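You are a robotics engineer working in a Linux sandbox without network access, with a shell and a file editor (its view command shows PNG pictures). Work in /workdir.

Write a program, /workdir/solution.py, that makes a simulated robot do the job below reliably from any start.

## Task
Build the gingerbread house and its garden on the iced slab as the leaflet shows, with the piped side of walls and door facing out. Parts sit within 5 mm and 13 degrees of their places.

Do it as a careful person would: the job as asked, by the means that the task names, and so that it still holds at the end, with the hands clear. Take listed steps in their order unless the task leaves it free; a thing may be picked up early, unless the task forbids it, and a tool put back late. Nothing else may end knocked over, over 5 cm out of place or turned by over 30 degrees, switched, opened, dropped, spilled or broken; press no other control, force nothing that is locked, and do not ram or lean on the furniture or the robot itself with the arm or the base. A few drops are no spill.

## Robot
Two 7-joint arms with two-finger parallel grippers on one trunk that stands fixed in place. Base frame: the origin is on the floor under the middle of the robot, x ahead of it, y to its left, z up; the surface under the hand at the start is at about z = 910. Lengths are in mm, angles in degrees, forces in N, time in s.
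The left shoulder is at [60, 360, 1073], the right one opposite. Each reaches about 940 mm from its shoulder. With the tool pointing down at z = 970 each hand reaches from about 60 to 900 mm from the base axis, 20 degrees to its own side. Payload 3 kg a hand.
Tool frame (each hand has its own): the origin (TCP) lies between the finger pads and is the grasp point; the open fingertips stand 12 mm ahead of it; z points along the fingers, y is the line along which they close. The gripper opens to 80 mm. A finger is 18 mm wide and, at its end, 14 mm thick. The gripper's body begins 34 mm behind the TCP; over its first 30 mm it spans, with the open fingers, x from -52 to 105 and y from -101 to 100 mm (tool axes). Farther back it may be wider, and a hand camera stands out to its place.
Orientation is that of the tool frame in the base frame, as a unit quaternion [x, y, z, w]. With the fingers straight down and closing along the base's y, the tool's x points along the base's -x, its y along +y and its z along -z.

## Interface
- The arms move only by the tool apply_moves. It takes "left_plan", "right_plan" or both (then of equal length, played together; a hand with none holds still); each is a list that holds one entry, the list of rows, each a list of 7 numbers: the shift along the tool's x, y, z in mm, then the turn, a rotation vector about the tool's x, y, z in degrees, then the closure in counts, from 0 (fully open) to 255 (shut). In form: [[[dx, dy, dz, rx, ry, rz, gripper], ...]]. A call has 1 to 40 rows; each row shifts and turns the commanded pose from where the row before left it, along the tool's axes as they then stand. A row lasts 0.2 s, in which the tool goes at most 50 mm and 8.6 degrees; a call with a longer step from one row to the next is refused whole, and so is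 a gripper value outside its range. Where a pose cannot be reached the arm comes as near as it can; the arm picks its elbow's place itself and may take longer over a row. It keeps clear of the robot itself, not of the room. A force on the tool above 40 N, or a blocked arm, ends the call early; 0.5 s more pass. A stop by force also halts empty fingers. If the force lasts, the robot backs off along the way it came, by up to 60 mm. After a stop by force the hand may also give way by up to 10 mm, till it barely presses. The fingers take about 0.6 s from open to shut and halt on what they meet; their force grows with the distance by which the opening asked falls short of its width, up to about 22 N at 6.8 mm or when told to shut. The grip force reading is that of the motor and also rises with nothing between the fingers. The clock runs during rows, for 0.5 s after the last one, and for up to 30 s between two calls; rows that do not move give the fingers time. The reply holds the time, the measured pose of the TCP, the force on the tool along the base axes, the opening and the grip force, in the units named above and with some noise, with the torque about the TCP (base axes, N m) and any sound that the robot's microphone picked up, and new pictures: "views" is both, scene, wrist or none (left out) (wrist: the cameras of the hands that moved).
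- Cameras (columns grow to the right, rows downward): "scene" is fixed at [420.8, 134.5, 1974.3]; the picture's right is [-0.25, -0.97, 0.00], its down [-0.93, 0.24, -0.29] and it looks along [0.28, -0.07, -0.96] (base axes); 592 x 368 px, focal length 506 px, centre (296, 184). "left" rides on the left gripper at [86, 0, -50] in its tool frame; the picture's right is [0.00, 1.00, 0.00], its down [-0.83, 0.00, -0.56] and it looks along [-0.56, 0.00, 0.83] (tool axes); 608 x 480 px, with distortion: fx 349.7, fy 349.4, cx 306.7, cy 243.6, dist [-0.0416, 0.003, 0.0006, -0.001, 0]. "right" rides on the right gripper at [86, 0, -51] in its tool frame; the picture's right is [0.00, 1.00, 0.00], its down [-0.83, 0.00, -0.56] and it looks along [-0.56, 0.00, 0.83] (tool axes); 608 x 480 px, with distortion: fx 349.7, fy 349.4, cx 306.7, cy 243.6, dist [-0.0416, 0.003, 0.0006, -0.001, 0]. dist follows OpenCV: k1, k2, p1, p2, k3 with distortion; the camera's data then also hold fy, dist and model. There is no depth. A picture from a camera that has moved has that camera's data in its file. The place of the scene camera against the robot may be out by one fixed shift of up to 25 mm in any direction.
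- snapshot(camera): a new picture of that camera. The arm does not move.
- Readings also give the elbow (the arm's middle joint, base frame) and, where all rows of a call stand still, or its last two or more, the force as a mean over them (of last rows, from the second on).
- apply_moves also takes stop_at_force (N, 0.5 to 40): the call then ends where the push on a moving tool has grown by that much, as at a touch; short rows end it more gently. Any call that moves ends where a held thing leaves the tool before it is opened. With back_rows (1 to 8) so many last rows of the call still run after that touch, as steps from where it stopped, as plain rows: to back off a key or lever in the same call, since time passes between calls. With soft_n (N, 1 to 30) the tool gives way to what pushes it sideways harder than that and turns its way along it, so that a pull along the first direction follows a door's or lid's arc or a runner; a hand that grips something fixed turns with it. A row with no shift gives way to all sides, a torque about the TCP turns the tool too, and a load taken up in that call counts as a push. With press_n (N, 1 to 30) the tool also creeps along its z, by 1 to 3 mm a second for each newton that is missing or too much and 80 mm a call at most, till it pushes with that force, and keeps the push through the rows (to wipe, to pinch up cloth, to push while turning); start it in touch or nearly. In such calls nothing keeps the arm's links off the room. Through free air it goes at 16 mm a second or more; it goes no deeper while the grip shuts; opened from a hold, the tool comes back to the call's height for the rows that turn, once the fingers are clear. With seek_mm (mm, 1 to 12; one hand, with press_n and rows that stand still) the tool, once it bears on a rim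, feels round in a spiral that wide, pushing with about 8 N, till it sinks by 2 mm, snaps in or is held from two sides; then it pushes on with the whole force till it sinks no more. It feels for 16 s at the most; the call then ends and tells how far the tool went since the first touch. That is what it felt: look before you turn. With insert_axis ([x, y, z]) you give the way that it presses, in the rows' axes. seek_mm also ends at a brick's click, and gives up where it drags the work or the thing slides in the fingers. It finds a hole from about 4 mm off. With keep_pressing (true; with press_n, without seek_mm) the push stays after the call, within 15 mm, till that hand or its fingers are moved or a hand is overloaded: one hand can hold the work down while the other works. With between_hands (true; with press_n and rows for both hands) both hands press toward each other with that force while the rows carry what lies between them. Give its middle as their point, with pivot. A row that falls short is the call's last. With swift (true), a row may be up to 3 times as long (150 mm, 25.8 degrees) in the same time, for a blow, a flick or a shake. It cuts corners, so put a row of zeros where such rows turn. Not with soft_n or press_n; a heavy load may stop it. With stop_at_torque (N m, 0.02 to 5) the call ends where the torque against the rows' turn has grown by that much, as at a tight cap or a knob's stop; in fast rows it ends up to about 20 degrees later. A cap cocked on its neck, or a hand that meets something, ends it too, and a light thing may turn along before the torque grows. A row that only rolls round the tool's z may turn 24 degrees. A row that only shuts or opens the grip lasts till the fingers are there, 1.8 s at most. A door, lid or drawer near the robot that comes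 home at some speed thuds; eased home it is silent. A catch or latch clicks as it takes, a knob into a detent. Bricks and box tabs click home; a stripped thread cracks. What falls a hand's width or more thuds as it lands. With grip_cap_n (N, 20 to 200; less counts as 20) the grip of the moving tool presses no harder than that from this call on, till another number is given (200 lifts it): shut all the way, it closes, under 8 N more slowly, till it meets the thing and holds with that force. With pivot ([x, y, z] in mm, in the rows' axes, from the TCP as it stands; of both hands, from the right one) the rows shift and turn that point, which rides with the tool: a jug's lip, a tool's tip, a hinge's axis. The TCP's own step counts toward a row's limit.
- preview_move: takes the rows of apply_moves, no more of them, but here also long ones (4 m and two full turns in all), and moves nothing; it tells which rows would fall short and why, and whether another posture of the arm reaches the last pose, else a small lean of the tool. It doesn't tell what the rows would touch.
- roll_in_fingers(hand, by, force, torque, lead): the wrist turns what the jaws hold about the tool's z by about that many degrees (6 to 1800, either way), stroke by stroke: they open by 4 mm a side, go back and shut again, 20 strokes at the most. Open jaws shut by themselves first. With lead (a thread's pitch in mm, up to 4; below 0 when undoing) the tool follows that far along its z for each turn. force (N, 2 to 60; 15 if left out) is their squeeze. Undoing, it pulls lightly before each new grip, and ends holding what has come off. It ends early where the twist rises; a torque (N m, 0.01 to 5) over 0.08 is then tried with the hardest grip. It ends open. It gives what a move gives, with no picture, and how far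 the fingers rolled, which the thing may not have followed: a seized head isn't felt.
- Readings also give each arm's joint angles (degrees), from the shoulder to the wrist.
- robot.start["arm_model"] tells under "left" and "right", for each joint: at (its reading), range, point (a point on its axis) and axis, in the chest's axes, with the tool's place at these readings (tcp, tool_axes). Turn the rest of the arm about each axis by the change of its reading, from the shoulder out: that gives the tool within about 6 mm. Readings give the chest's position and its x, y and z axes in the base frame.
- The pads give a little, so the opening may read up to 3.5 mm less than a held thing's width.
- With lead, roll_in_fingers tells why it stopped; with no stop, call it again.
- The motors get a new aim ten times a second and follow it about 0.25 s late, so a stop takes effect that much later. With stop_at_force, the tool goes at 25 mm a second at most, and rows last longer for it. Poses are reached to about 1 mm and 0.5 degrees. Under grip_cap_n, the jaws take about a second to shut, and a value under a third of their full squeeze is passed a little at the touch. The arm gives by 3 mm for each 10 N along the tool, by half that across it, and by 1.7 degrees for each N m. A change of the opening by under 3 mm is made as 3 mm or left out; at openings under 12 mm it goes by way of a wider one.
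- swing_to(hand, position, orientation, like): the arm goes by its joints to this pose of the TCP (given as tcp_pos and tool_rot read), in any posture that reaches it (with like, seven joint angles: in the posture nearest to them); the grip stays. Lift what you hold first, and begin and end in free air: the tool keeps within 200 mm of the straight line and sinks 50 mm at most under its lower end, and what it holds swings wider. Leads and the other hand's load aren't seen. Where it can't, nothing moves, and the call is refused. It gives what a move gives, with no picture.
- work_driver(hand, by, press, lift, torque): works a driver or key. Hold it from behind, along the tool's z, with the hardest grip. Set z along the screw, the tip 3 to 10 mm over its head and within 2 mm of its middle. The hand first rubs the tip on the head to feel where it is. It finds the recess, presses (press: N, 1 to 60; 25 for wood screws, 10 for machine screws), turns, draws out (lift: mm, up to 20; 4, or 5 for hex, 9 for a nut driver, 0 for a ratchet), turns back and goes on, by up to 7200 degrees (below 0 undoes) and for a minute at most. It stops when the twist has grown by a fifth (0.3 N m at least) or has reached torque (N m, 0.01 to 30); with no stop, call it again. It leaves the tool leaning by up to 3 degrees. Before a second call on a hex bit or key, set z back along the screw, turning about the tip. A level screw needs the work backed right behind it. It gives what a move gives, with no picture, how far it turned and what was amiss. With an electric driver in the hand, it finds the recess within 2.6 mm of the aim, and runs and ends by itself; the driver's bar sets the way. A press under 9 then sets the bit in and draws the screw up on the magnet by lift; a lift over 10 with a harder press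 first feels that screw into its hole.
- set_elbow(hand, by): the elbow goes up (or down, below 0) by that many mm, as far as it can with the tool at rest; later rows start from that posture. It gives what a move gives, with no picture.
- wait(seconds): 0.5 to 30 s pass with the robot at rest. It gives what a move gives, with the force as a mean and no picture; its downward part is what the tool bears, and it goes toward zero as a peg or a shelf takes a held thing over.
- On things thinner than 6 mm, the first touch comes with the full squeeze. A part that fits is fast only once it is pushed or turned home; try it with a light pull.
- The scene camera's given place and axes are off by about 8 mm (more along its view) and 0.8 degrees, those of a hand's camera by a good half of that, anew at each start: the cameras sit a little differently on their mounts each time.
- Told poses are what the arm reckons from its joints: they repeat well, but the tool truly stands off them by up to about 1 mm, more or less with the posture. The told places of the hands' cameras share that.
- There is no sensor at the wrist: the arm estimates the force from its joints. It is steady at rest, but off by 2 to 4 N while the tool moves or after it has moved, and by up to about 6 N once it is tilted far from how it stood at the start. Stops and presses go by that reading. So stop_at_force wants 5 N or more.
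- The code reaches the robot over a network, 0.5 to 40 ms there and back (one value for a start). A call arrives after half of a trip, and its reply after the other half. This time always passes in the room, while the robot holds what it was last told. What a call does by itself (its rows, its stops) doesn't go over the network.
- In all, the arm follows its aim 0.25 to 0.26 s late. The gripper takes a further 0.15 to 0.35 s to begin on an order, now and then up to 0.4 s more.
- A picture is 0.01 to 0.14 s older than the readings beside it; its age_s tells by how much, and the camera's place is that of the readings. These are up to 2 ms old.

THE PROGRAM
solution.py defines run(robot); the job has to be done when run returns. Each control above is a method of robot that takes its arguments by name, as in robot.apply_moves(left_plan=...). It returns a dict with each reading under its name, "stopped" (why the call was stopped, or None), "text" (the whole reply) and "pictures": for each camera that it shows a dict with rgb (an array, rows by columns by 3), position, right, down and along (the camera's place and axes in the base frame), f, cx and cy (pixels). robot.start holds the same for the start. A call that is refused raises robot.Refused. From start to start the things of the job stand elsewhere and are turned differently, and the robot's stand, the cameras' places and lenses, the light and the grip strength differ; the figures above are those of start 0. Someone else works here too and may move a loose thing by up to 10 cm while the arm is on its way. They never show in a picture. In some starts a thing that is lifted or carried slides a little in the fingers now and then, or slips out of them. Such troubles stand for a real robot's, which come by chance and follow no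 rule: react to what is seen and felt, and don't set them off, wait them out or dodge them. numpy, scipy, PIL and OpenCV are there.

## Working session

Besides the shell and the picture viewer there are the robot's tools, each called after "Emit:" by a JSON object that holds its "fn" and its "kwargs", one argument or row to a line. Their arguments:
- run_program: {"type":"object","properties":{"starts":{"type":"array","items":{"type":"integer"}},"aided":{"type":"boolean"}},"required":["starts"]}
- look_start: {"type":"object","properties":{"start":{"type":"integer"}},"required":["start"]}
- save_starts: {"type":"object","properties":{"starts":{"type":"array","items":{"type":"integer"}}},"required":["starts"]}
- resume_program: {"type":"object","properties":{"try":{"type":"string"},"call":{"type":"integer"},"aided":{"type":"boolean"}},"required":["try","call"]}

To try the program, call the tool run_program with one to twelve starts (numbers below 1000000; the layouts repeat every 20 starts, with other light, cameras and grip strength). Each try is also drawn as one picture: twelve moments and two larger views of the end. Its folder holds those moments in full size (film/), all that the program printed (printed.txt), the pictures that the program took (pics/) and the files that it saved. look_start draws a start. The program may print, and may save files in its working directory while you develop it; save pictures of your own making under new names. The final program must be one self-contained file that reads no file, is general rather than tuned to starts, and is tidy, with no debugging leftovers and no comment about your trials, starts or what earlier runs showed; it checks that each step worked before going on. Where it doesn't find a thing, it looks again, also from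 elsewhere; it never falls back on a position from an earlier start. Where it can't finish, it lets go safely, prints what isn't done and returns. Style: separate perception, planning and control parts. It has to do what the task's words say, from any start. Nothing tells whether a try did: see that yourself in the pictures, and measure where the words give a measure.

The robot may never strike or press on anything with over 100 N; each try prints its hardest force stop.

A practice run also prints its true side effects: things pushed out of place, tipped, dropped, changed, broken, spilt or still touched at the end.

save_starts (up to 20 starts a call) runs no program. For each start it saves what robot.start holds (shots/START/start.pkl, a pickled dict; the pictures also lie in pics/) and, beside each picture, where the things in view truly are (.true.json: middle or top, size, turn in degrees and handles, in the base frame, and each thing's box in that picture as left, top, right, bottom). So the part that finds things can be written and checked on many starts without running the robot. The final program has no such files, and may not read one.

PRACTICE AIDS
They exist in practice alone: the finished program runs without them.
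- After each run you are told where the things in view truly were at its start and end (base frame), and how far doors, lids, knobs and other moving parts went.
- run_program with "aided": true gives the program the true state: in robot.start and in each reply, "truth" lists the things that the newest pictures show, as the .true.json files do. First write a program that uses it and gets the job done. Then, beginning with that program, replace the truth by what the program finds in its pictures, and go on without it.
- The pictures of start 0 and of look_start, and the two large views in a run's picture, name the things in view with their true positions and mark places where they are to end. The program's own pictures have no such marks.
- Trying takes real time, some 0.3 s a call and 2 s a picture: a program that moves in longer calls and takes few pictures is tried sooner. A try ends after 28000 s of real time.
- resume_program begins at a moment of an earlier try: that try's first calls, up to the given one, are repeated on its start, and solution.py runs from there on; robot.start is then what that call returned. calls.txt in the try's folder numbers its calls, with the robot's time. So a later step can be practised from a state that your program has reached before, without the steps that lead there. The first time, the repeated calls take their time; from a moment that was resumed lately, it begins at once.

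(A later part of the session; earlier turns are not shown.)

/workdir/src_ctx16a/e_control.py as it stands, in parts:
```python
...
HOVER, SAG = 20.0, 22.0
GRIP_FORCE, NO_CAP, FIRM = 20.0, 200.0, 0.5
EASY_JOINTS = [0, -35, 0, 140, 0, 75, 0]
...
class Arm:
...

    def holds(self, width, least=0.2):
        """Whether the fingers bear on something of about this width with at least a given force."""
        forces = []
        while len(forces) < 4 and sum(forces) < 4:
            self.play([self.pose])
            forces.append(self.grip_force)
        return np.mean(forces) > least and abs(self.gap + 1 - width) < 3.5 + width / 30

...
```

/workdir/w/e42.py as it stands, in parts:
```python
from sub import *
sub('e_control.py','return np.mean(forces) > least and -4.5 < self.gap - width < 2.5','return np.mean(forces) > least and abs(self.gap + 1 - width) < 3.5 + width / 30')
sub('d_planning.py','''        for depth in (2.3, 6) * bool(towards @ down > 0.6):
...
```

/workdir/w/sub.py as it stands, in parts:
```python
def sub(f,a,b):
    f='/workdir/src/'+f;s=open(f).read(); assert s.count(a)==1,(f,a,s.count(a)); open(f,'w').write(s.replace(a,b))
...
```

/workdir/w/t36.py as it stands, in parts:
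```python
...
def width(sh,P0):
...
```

```bash
cd /workdir/w; cat > e43.py <<'EOF'
from sub import *
sub('e_control.py','GRIP_FORCE, NO_CAP, FIRM = 20.0, 200.0, 0.5','GRIP_FORCE, NO_CAP, FIRM = 20.0, 200.0, 0.55')
sub('e_control.py','''    def holds(self, width, least=0.2):
        """Whether the fingers bear on something of about this width with at least a given force."""
        forces = []
        while len(forces) < 4 and sum(forces) < 4:''','''    def holds(self, width, least=0.18):
        """Whether the fingers bear on something of about this width. A small force is read many times, as it is noisy."""
        forces = []
        while len(forces) < 12 and sum(forces) < 6:''')
EOF
python e43.py; awk 'length>120' ../src/*.py; cd ..; grep -n "wafer" runs/047_start172/log.txt | sed -E 's/( [0-9]+\/[0-9]+){4,}/ ../; s/ size .*//; s/  */ /g' | cut -c1-230
```

```text
        """Whether the fingers bear on something of about this width. A small force is read many times, as it is noisy."""
10:[25 47s] ===== find the wafer roll
11:[31 51s] recognise [15, 16, 17] wafer roll 0.87 .. [ 705.74 -497.69 916.24] x [-0. -0.04 -1. ] z [-1. 0.1 -0. ] belief-truth [-0.26 -0.69 0.24]
18:[49 57s] ===== ready the wafer roll
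201:[484 119s] ===== set in the wafer roll
202:[490 123s] recognise [142, 143, 144] wafer roll 0.85 .. [ 705.35 -497.42 917.12] x [-0.01 -0.1 -1. ] z [-0.99 0.1 -0. ] belief-truth [-0.65 -0.42 1.12]
203:[490 125s] plan wafer roll | right g1.8 c0.0 gap31 at[-9. 0. 56.] z[ 0. -0. -1.] | right g1.8 c6.7 gap31 at[-9. 0. 56.] z[-0. -0. -1.]
204:[492 125s] fit [142, 143, 144, 145] wafer roll 130/158+130/148+159/179+0/134 d[ 0.22 -0.1 -0.34 -0.73 0.2 0.04]
205:[492 125s] PRINT Setback (set in the wafer roll): it is no longer where it was.
206:[492 125s] ===== set in the wafer roll
207:[498 129s] recognise [146, 147, 148] wafer roll 0.80 .. [ 781.14 -465.8 916.76] x [-0. 0.01 -1. ] z [-1. 0.1 0. ] belief-truth [ 0.14 -0.8 -0.24]
225:[517 146s] recognise [155, 156, 157] wafer roll 0.75 .. [ 781.06 -465.84 916.25] x [-0. -0.02 -1. ] z [-1. 0.1 -0. ] belief-truth [ 0.06 -0.84 -0.75]
226:[517 152s] recognise [155, 156, 157] wafer roll 0.76 .. [ 780.96 -465.85 916.5 ] x [-0.1 -0.99 -0.1 ] z [ 1. -0.1 -0. ] belief-truth [-0.04 -0.85 -0.5 ]
227:[517 160s] plan wafer roll NONE
228:[517 166s] plan wafer roll NONE
229:[517 167s] SHOVE wafer roll right [ 780.82 -465.74 935.07] [ 0. 0. -1.] [-260. 0.96 0. ] 1.2
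230:[519 167s] fit [155, 156, 157, 158] wafer roll 114/160+137/159+125/168+110/138 d[-0.09 0.19 0.36 1.71 -0.19 -0.01]
237:[538 172s] recognise [161, 162, 163] wafer roll 0.02 .. [ 592.17 -463.68 933.64] x [ 0.02 0.04 -1. ] z [0.41 0.91 0.04] belief-truth [-171.83 1.32 17.64]
238:[552 179s] recognise [167, 168, 169] wafer roll 0.77 .. [ 764.03 -465.47 916.36] x [ 0.01 0.1 -0.99] z [-0.99 0.12 -0. ] belief-truth [ 0.03 -0.47 0.36]
239:[552 188s] plan wafer roll NONE
240:[552 194s] plan wafer roll NONE
241:[552 194s] SHOVE wafer roll right [ 764.11 -465.49 934.93] [ 0. 0. -1.] [-260. 0.71 0. ] 1.2
242:[554 195s] fit [167, 168, 169, 170] wafer roll 77/109+113/143+132/167+142/170 d[-0.41 0.05 0.34 4.32 -0.35 -0.02]
249:[573 200s] recognise [173, 174, 175] wafer roll 0.03 .. [ 557.29 -512.72 928.99] x [-0.01 -0.02 -1. ] z [ 0.97 0.26 -0.02] belief-truth [-175.71 -48.72 12.99]
250:[585 206s] recognise [179, 180, 181] wafer roll 0.78 .. [ 732.71 -465.02 916.66] x [ 0.01 0.03 -1. ] z [ 0.99 -0.12 0. ] belief-truth [-0.29 -1.02 0.66]
251:[585 215s] plan wafer roll NONE
252:[585 222s] plan wafer roll NONE
253:[585 222s] SHOVE wafer roll right [ 728.77 -467.16 937.61] [-0.3 -0.17 -0.94] [-260. 0.55 0. ] 1.2
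254:[587 222s] fit [179, 180, 181, 182] wafer roll 83/118+93/120+137/175+139/161 d[-0.17 -0.07 0.25 1.46 -0.19 0.09]
261:[606 228s] recognise [185, 186, 187] wafer roll 0.06 .. [ 494.45 -535.91 931.11] x [-0. -0.01 -1. ] z [-0.19 0.98 -0.01] belief-truth [-219.55 -69.91 15.11]
262:[618 235s] recognise [191, 192, 193] wafer roll 0.76 .. [ 713.95 -467.15 917.1 ] x [ 0.02 0.14 -0.99] z [-0.99 0.16 -0. ] belief-truth [-0.05 -1.15 1.1 ]
263:[618 245s] plan wafer roll NONE
264:[618 253s] plan wafer roll NONE
265:[618 254s] SHOVE wafer roll right [ 709.73 -467.28 937.98] [-0.34 0. -0.94] [-250. 0.7 0. ] 1.2
266:[620 254s] fit [191, 192, 193, 194] wafer roll 79/107+102/122+133/168+132/156 d[ 0.09 0. -0.01 1.51 -0.31 -0.03]
273:[641 260s] recognise [197, 198, 199] wafer roll 0.05 .. [ 546.66 -516.59 939.56] x [-0.04 -0.03 -1. ] z [ 1. 0.08 -0.04] belief-truth [-164.34 -50.59 23.56]
274:[653 267s] recognise [203, 204, 205] wafer roll 0.78 .. [ 711.56 -467.21 916.26] x [ 0.02 0.07 -1. ] z [-0.99 0.16 -0. ] belief-truth [ 0.56 -1.21 0.26]
275:[653 278s] plan wafer roll NONE
276:[653 286s] plan wafer roll NONE
277:[653 287s] SHOVE wafer roll right [ 707.29 -467.24 937.21] [-0.34 0. -0.94] [-250. 0.61 0. ] 1.2
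278:[655 287s] fit [203, 204, 205, 206] wafer roll 82/113+115/142+131/167+125/156 d[-0.18 0.05 0.22 2.16 -0.4 -0.04]
285:[668 288s] PRINT Setback (set in the wafer roll): no hand can take it to its place.
286:[668 288s] ===== set in the wafer roll
287:[674 293s] recognise [209, 210, 211] wafer roll 0.00 .. [ 472.98 -469.53 925.84] x [-0.18 0.14 -0.97] z [-0.97 0.14 0.2 ] belief-truth [-201.02 -0.53 9.84]
288:[686 299s] recognise [215, 216, 217] wafer roll 0.82 .. [ 673.14 -469.5 916.62] x [ 0. 0.01 -1. ] z [-0.98 0.22 -0. ] belief-truth [-0.86 -0.5 0.62]
306:[705 317s] recognise [224, 225, 226] wafer roll 0.84 .. [ 673.16 -469.39 916.64] x [ 0. 0.01 -1. ] z [-0.98 0.22 -0. ] belief-truth [-0.84 -0.39 0.64]
307:[705 323s] plan wafer roll | right g3.8 c4.2 gap20 at[11.61 0. 26.4 ] z[ 0.25 -0.06 -0.97] | right g3.8 c6.2 gap31 at[11.61 0. 26.4 ] z[-0.26 0.02 -0.97]
308:[707 324s] fit [224, 225, 226, 227] wafer roll 113/143+124/149+165/188+92/121 d[ 0.08 0.02 0.04 0.79 -0.2 -0.02]
321:[745 326s] fit [229, 230] wafer roll 25/39+20/46 d[-0.06 0.15 0.53 0.05 -0.35 0.31] slab 338/342+121/131 d[-0.26 -0.9 -0. -0. 0. -0.09]
322:[745 326s] fit [229] wafer roll 29/43 d[ 1.06 0. 1.25 0. -0.39 0. ]
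323:[745 326s] fit [229, 230] wafer roll 25/39+21/49 d[-1.04 0.18 -0.68 0.02 0.16 0.22] slab 338/342+121/131 d[-0.25 -0.9 -0. -0. 0. -0.09]
324:[745 326s] fit [229] wafer roll 16/44 d[ 2.49 -0. 2.85 -0. 10.31 -0. ]
325:[745 327s] fit [229, 230] wafer roll 14/43+20/62 d[ 1.35 0.66 0.01 -0.34 -1.8 -0.54] slab 338/342+121/134 d[-0.27 -0.81 -0. -0. 0. -0.09]
326:[745 327s] fit [229] wafer roll 25/37 d[ 1.25 0. 1.15 0. -15.15 0. ]
327:[745 327s] fit [229, 230] wafer roll 24/39+22/48 d[-1.3 0.17 -0.65 0.03 -0.24 0.25] slab 338/342+121/131 d[-0.26 -0.89 -0. -0. 0. -0.09]
328:[745 327s] fit [229] wafer roll 33/44 d[ 1.61 0. -6.14 0. 0.03 0. ]
329:[745 328s] fit [229, 230] wafer roll 25/39+23/49 d[-1.65 0.15 -1.36 0.04 -0.41 0.28] slab 338/342+121/131 d[-0.26 -0.89 -0. -0. 0. -0.09]
330:[745 328s] fit [229] wafer roll 20/48 d[ 3.31 -0. -3.16 0. 4.78 -0. ]
331:[745 329s] fit [229, 230] wafer roll 14/41+19/64 d[-0.56 0.63 -1.59 -0.36 3.64 -0.53] slab 338/342+121/134 d[-0.26 -0.81 -0. -0. 0. -0.09]
332:[745 329s] fit [229] wafer roll 17/45 d[ -8.01 0. -2.95 0. -14.72 0. ]
333:[745 329s] fit [229, 230] wafer roll 17/43+20/51 d[-0.47 0.52 -0.7 -0.3 1.38 -0.33] slab 338/342+121/131 d[-0.27 -0.85 -0. -0. 0. -0.09]
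334:[745 329s] fit [229] wafer roll 30/44 d[ 8.88 0. 1.17 0. -0.39 0. ]
335:[745 330s] fit [229, 230] wafer roll 25/39+24/49 d[-0.92 0.16 -0.61 0.03 0.02 0.26] slab 338/342+122/131 d[-0.26 -0.9 -0. -0. 0. -0.09]
336:[745 330s] fit [229] wafer roll 16/46 d[9.76 0. 2.37 0. 7.33 0. ]
337:[745 330s] fit [229, 230] wafer roll 14/45+16/64 d[ 1.42 0.39 -0.17 -0.2 0.69 -0.31] slab 338/342+121/134 d[-0.27 -0.86 -0. -0. 0. -0.09]
338:[745 330s] fit [229] wafer roll 22/33 d[ 8.41 -0. 2.27 -0. -12.7 -0. ]
339:[745 331s] fit [229, 230] wafer roll 25/40+20/46 d[-0.61 0.19 -0.05 0.02 -2.68 0.23] slab 338/342+121/131 d[-0.26 -0.89 -0. -0. 0. -0.09]
340:[745 331s] fit [229] wafer roll 16/45 d[-2.76 0. -3.54 0. -0.35 0. ]
341:[745 331s] fit [229, 230] wafer roll 14/41+20/51 d[-0.65 0.28 -0.64 -0.06 0.55 0.03] slab 338/342+121/131 d[-0.26 -0.9 -0. -0. 0. -0.09]
342:[745 332s] fit [229] wafer roll 11/38 d[ 6.43 0. -6.21 0. 6.12 0. ]
343:[745 332s] fit [229, 230] wafer roll 20/48+11/61 d[ 1.96 -0.13 -0.51 -0.11 4.33 -0.99] slab 338/342+120/132 d[-0.29 -1.01 -0. -0. 0. -0.1 ]
344:[745 332s] fit [229] wafer roll 16/45 d[ -1.09 0. -1.26 0. -15.2 0. ]
345:[745 333s] fit [229, 230] wafer roll 16/42+24/54 d[-0.53 0.27 -0.54 -0.05 0.43 0.05] slab 338/342+121/131 d[-0.25 -0.9 -0. -0. 0. -0.09]
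346:[745 333s] fit [229] wafer roll 30/43 d[-6.82 0. 1.11 0. -0.44 0. ]
347:[745 333s] fit [229, 230] wafer roll 25/38+19/47 d[-1.32 0.1 -0.61 0.08 0. 0.4 ] slab 338/342+121/131 d[-0.25 -0.91 -0. -0. 0. -0.09]
348:[745 333s] fit [229] wafer roll 18/44 d[-5.41 -0. 3.82 -0. 9.49 -0. ]
349:[745 334s] fit [229, 230] wafer roll 14/45+21/61 d[ 1.5 0.71 0.17 -0.38 -0.93 -0.65] slab 338/342+121/133 d[-0.27 -0.78 -0. -0. 0. -0.09]
350:[745 334s] fit [229] wafer roll 26/39 d[ -6.49 0. -1.05 0. -15.44 0. ]
351:[745 334s] fit [229, 230] wafer roll 24/39+20/47 d[-1.25 0.17 -0.56 0.02 0.09 0.26] slab 338/342+121/131 d[-0.26 -0.89 -0. -0. 0. -0.09]
352:[745 334s] fit [229] wafer roll 25/44 d[-6.54 0. -6.75 0. -0.56 0. ]
353:[745 335s] fit [229, 230] wafer roll 25/39+23/49 d[-1.42 0.16 -0.81 0.04 0.2 0.26] slab 338/342+121/131 d[-0.26 -0.89 -0. -0. 0. -0.09]
354:[745 335s] fit [229] wafer roll 18/46 d[-5.8 -0. -3.38 -0. 9.05 -0. ]
355:[745 335s] fit [229, 230] wafer roll 17/48+21/65 d[ 0.86 0.67 -0.35 -0.41 0.7 -0.72] slab 338/342+121/134 d[-0.27 -0.77 -0. -0. 0. -0.09]
356:[745 335s] fit [229] wafer roll 8/41 d[ 2.28 -0. -5.92 -0. -11.09 -0. ]
357:[745 336s] fit [229, 230] wafer roll 16/46+16/59 d[-2.49 0.69 -1.1 -0.3 -5.17 0.04] slab 338/342+121/132 d[-0.25 -0.76 -0. -0. 0. -0.09]
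358:[745 336s] fit [229] wafer roll 29/43 d[ 1.1 0. 1.17 0. -0.49 0. ]
359:[745 337s] fit [229, 230] wafer roll 25/39+23/49 d[-1.17 0.15 -0.56 0.05 0.19 0.28] slab 338/342+122/131 d[-0.25 -0.9 -0. -0. 0. -0.09]
361:[752 337s] fit [231, 232] wafer roll 17/28+24/49 d[ 0.27 0.24 0.31 -0.02 0.1 0.07] slab 338/342+50/59 d[-0.18 0.27 0. -0. 0. 0.01]
362:[752 337s] fit [231] wafer roll 20/32 d[ 1.43 0. 1.27 0. -1.17 0. ]
363:[752 338s] fit [231, 232] wafer roll 15/21+22/45 d[-0.47 0.4 -0.57 -0.13 2.57 -0.01] slab 338/342+50/57 d[-0.08 0.36 -0. -0. 0. 0.02]
364:[752 338s] fit [231] wafer roll 14/35 d[ 4.68 -0. 5.45 0. 1.94 -0. ]
365:[752 338s] fit [231, 232] wafer roll 15/40+15/61 d[-2.67 -0.02 -1.15 0.02 5.05 0.05] slab 338/342+52/62 d[-0.04 0.23 -0. -0. 0. 0.01]
366:[752 338s] fit [231] wafer roll 16/20 d[ 0.8 -0. 0.59 0. -12.81 -0. ]
367:[752 339s] fit [231, 232] wafer roll 18/25+20/45 d[ 0.14 0.39 -0.1 -0.1 -1.02 0. ] slab 338/342+50/57 d[-0.09 0.36 -0. -0. 0. 0.02]
368:[752 339s] fit [231] wafer roll 16/42 d[-10.43 0. -4.05 -0. -0.05 -0. ]
369:[752 340s] fit [231, 232] wafer roll 13/34+23/47 d[ 0.26 0.38 -0.42 -0.15 1.93 -0.07] slab 338/342+50/57 d[-0. 0.44 0. -0. 0. 0.02]
370:[752 340s] fit [231] wafer roll 11/37 d[ 6.88 -0. 1.91 -0. -5.25 0. ]
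371:[752 340s] fit [231, 232] wafer roll 7/33+16/66 d[ 0.02 -0.03 0.11 0.03 2.67 -0.31] slab 338/342+52/65 d[-0.03 0.26 0. -0. 0. 0.02]
372:[752 340s] fit [231] wafer roll 4/17 d[ 1.72 -0. 2.34 0. 6.88 -0. ]
373:[752 341s] fit [231, 232] wafer roll 3/17+5/27 d[ 0.44 0.55 0.45 -0.13 -0.59 0.32] slab 338/342+50/53 d[-0.12 0.34 -0. -0. 0. 0.01]
374:[752 341s] fit [231] wafer roll 20/32 d[ 9.27 -0. 1.5 0. -1.45 0. ]
375:[752 341s] fit [231, 232] wafer roll 19/25+23/47 d[-0.36 0.44 -0.76 -0.13 2.65 -0.07] slab 338/342+50/57 d[-0.11 0.36 -0. -0. 0. 0.02]
376:[752 341s] fit [231] wafer roll 13/35 d[12.35 -0. 4.74 0. 3.26 0. ]
377:[752 342s] fit [231, 232] wafer roll 14/39+16/65 d[-2.27 -0.04 -0.99 0.03 3.71 0.06] slab 338/342+52/62 d[-0.04 0.23 -0. -0. 0. 0.01]
378:[752 342s] fit [231] wafer roll 17/21 d[ 8.22 -0. 2.18 0. -12.54 0. ]
379:[752 343s] fit [231, 232] wafer roll 19/25+24/48 d[ 0.54 0.42 -0. -0.1 -1.31 -0.05] slab 338/342+50/57 d[-0.1 0.36 -0. -0. 0. 0.02]
380:[752 343s] fit [231] wafer roll 15/35 d[-2.3 0. -3.89 -0. -1.59 0. ]
381:[752 343s] fit [231, 232] wafer roll 13/35+22/47 d[ 0. 0.33 -0.5 -0.09 3.35 -0.01] slab 338/342+50/58 d[-0.05 0.38 0. -0. 0. 0.02]
382:[752 343s] fit [231] wafer roll 12/38 d[ 1. -0. -0.93 -0. 2.53 -0. ]
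383:[752 344s] fit [231, 232] wafer roll 6/37+17/71 d[ 2.21 -0.03 2.04 0.02 -3.22 0.03] slab 338/342+52/64 d[ 0.06 0.29 0. -0. 0. 0.01]
384:[752 344s] fit [231] wafer roll 12/29 d[ -1.65 0. -2.33 -0. -11.04 -0. ]
385:[752 345s] fit [231, 232] wafer roll 13/35+22/47 d[ 0.97 0.36 0.38 -0.13 -2.17 -0.05] slab 338/342+50/57 d[-0.06 0.38 0. -0. 0. 0.02]
386:[752 345s] fit [231] wafer roll 23/35 d[-6.45 0. 1.05 -0. -0.75 -0. ]
387:[752 345s] fit [231, 232] wafer roll 18/25+21/45 d[-0.58 0.41 -0.58 -0.12 2.04 -0.03] slab 338/342+50/57 d[-0.09 0.37 -0. -0. 0. 0.02]
388:[752 345s] fit [231] wafer roll 16/36 d[-4.15 0. 5.07 -0. 4.83 -0. ]
389:[752 346s] fit [231, 232] wafer roll 14/39+17/64 d[-1.37 -0.02 -0.42 0.02 2.56 0.12] slab 338/342+52/62 d[ 0. 0.28 0. -0. 0. 0.02]
390:[752 346s] fit [231] wafer roll 19/26 d[ -6.94 0. -1.14 -0. -13.3 -0. ]
391:[752 346s] fit [231, 232] wafer roll 19/25+24/48 d[ 0.07 0.4 -0.27 -0.09 -0.62 -0.02] slab 338/342+50/57 d[-0.09 0.36 -0. -0. 0. 0.02]
392:[752 346s] fit [231] wafer roll 17/37 d[-5.23 0. -6.01 -0. -2.27 0. ]
393:[752 347s] fit [231, 232] wafer roll 15/21+22/45 d[-1.52 0.45 -1.55 -0.17 3.71 -0.1 ] slab 338/342+50/57 d[-0.08 0.36 -0. -0. 0. 0.02]
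394:[752 347s] fit [231] wafer roll 13/30 d[-3.41 0. -1.88 -0. 2.7 0. ]
395:[752 348s] fit [231, 232] wafer roll 15/41+15/61 d[-2.87 -0.02 -1.49 0.02 4.33 0.03] slab 338/342+52/63 d[-0.04 0.23 -0. -0. 0. 0.01]
396:[752 348s] fit [231] wafer roll 9/31 d[ 5.91 -0. -1.93 -0. -4.77 -0. ]
397:[752 348s] fit [231, 232] wafer roll 6/25+11/37 d[ 1.49 0.21 0.34 -0.12 1.26 0.02] slab 338/342+50/57 d[-0.12 0.28 -0. -0. 0. 0.02]
398:[752 348s] fit [231] wafer roll 20/32 d[ 1.35 0. 1.79 0. -1.5 0. ]
399:[752 349s] fit [231, 232] wafer roll 19/25+24/48 d[-0.55 0.4 -0.77 -0.09 2.22 -0.03] slab 338/342+50/57 d[-0.09 0.36 -0. -0. 0. 0.02]
402:[756 349s] fit [233, 234] wafer roll 12/14+19/42 d[ 0.02 0.16 -0.03 -0.02 0.51 0.26] slab 338/342+15/30 d[ 0.2 0.1 -0. -0. 0. 0.04]
403:[756 350s] fit [233] wafer roll 12/20 d[ 1.19 0. 1.1 0. -2.86 0. ]
404:[756 350s] fit [233, 234] wafer roll 11/13+19/42 d[-1.14 0.13 -1.03 0.01 3.46 0.25] slab 338/342+15/31 d[ 0.23 0.05 -0. -0. 0. 0.04]
405:[756 350s] fit [233] wafer roll 9/18 d[ 0.62 -0. 2.16 0. 6.05 0. ]
406:[756 351s] fit [233, 234] wafer roll 11/20+18/55 d[ 2.16 0.2 0.29 -0.09 1.77 -0.13] slab 338/342+16/35 d[ 0.25 0.18 -0. -0. 0. 0.04]
407:[756 351s] fit [233] wafer roll 10/12 d[ 0.75 -0. 0.32 0. -13.18 0. ]
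408:[756 351s] fit [233, 234] wafer roll 11/13+20/41 d[-0.53 0.1 -0.31 0.05 -1.01 0.33] slab 338/342+15/30 d[ 0.22 0.06 -0. -0. 0. 0.04]
409:[756 352s] fit [233] wafer roll 6/17 d[-10.37 0. -3.75 -0. -2.15 -0. ]
410:[756 352s] fit [233, 234] wafer roll 11/20+19/39 d[-0.68 0.37 -1.58 -0.17 3.38 -0.03] slab 338/342+15/31 d[ 0.16 0.12 -0. -0. 0. 0.04]
411:[756 352s] fit [233] wafer roll 4/17 d[ -0.67 0. 2.23 -0. -11.6 0. ]
412:[756 353s] fit [233, 234] wafer roll 4/17+11/61 d[-5. 0.17 -2.26 -0.09 6.56 -0.11] slab 338/342+15/38 d[ 0.2 0.09 -0. -0. 0. 0.04]
413:[756 353s] fit [233] wafer roll 1/5 d[-0.44 -0. 2.76 0. -4.13 -0. ]
414:[756 353s] fit [233, 234] wafer roll 3/18+12/41 d[-0.77 -0. 0.98 0.17 -2.15 0.36] slab 338/342+15/32 d[ 0.24 0.02 -0. -0. 0. 0.04]
415:[756 353s] fit [233] wafer roll 9/20 d[-3.84 0. 3.15 -0. -2.84 -0. ]
416:[756 354s] fit [233, 234] wafer roll 11/19+16/39 d[-0.32 0.12 -0.33 0.01 2.78 0.19] slab 338/342+15/30 d[ 0.14 -0.01 -0. -0. 0. 0.03]
417:[756 354s] fit [233] wafer roll 6/21 d[ 1.98 0. 3.21 -0. -3.58 0. ]
418:[756 354s] fit [233, 234] wafer roll 6/16+8/59 d[-3.85 -0.06 0.72 0.01 -1.62 0.11] slab 338/342+15/37 d[ 0.18 -0.01 -0. -0. 0. 0.03]
419:[756 355s] fit [233] wafer roll 9/14 d[ 8.1 -0. 1.84 0. -12.85 0. ]
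420:[756 355s] fit [233, 234] wafer roll 11/13+19/41 d[-0.14 0.12 -0.09 0.03 -1.44 0.29] slab 338/342+15/31 d[ 0.22 0.04 -0. -0. 0. 0.04]
421:[756 355s] fit [233] wafer roll 10/21 d[-0.04 0. -2.72 0. -4.83 0. ]
422:[756 356s] fit [233, 234] wafer roll 9/23+16/49 d[ 0.13 0.2 -0.11 -0.07 -1.42 0.04] slab 338/342+16/35 d[ 0.29 0.17 -0. -0. 0. 0.04]
423:[756 356s] fit [233] wafer roll 7/18 d[-1.76 0. -4.33 -0. 2.14 0. ]
424:[756 356s] fit [233, 234] wafer roll 9/23+12/59 d[-1.35 0.19 -1.5 -0.09 0.83 -0.11] slab 338/342+15/35 d[ 0.22 0.04 -0. -0. 0. 0.04]
425:[756 356s] fit [233] wafer roll 5/20 d[-0.73 0. -1.68 -0. -3.21 0. ]
426:[756 357s] fit [233, 234] wafer roll 8/21+12/28 d[-1.84 0.07 -0.88 -0.06 -3.01 -0.11] slab 338/342+15/25 d[ 0.1 0.05 -0. -0. 0. 0.04]
427:[756 357s] fit [233] wafer roll 9/15 d[ -2.98 0. 3.8 -0. -18.87 0. ]
428:[756 357s] fit [233, 234] wafer roll 6/15+12/59 d[ 1.09 0.17 2.1 -0.01 -4.46 -0.45] slab 338/342+16/38 d[ 0.3 0.14 -0. -0. 0. 0.04]
429:[756 358s] fit [233] wafer roll 10/15 d[-5.92 0. 3.83 -0. -2.03 0. ]
430:[756 358s] fit [233, 234] wafer roll 11/19+12/58 d[-0.99 -0.04 -1.5 0.03 6.38 0.09] slab 338/342+15/35 d[ 0.18 0.08 -0. -0. 0. 0.04]
431:[756 358s] fit [233] wafer roll 7/10 d[ -8.11 0. -1.33 -0. -12.93 -0. ]
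432:[756 359s] fit [233, 234] wafer roll 11/13+19/42 d[ 0.42 0.22 -0.51 -0.04 -1.48 0.2 ] slab 338/342+15/31 d[ 0.23 0.12 -0. -0. 0. 0.04]
433:[756 359s] fit [233] wafer roll 10/20 d[ -2.27 0. -5.32 -0. -14.18 0. ]
434:[756 359s] fit [233, 234] wafer roll 10/19+17/55 d[-1.08 0.16 -1.47 -0.08 7.06 -0.12] slab 338/342+15/35 d[ 0.24 0.12 -0. -0. 0. 0.04]
435:[756 359s] fit [233] wafer roll 6/12 d[-2.63 0. -2.99 -0. -6.61 0. ]
436:[756 360s] fit [233, 234] wafer roll 5/11+7/56 d[-0.59 0.31 1.01 -0.11 2.93 -0.31] slab 338/342+16/38 d[ 0.23 0.07 -0. -0. 0. 0.04]
437:[756 360s] fit [233] wafer roll 2/7 d[ -3.14 0. -5.96 -0. -13.79 -0. ]
438:[756 361s] fit [233, 234] wafer roll 3/18+5/48 d[ 0.03 -0.25 0.21 0.05 -0.76 -0.24] slab 338/342+15/33 d[ 0.11 0.02 -0. -0. 0. 0.04]
439:[756 361s] fit [233] wafer roll 11/13 d[ 0.94 -0. 1.13 0. 1.59 0. ]
440:[756 361s] fit [233, 234] wafer roll 11/13+20/42 d[-0.58 0.11 -0.33 0.02 -1.21 0.29] slab 338/342+15/31 d[ 0.23 0.06 -0. -0. 0. 0.04]
445:[768 362s] fit [235, 236] wafer roll 61/68+59/73 d[-0.6 -0.05 -0.4 -0.43 0.13 -0.08] slab 337/342+175/193 d[-0.12 -0.28 0. -0. 0. -0.06]
446:[768 362s] IN PLACE wafer roll True [0.65 0.1 ] [-0.48 0.19 -0.4 ] belief-truth [ 0.32 -0.56 0.4 ]
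684:[1039 439s] fit [306, 307, 308, 309, 310, 311] wafer roll 77/80+38/43+73/79+66/77+39/42+78/89 d[-0.79 -0.02 -0.12 -0.19 0.16 -0.08] slab 252/264+258/259+243/243+248/249+244/250+238/253 d[-0.01 0.04 0. -0. 0. -0. ]
685:[1039 439s] IN PLACE wafer roll True [0.8 0.16] [-0.78 -0.12 -0.12] belief-truth [-0.51 -0.55 0.68]
794:[1232 483s] fit [360, 361, 362, 363, 364, 365] wafer roll 74/77+38/43+71/76+66/77+41/44+75/88 d[-0.8 0.05 -0.11 0.04 0.16 -0.19] slab 131/151+124/131+99/106+113/113+117/123+98/123 d[-0.03 0.05 -0. -0. -0. -0.01]
795:[1232 483s] IN PLACE wafer roll True [0.78 0.24] [-0.77 -0.07 -0.11] belief-truth [-0.46 -0.47 0.69]
```

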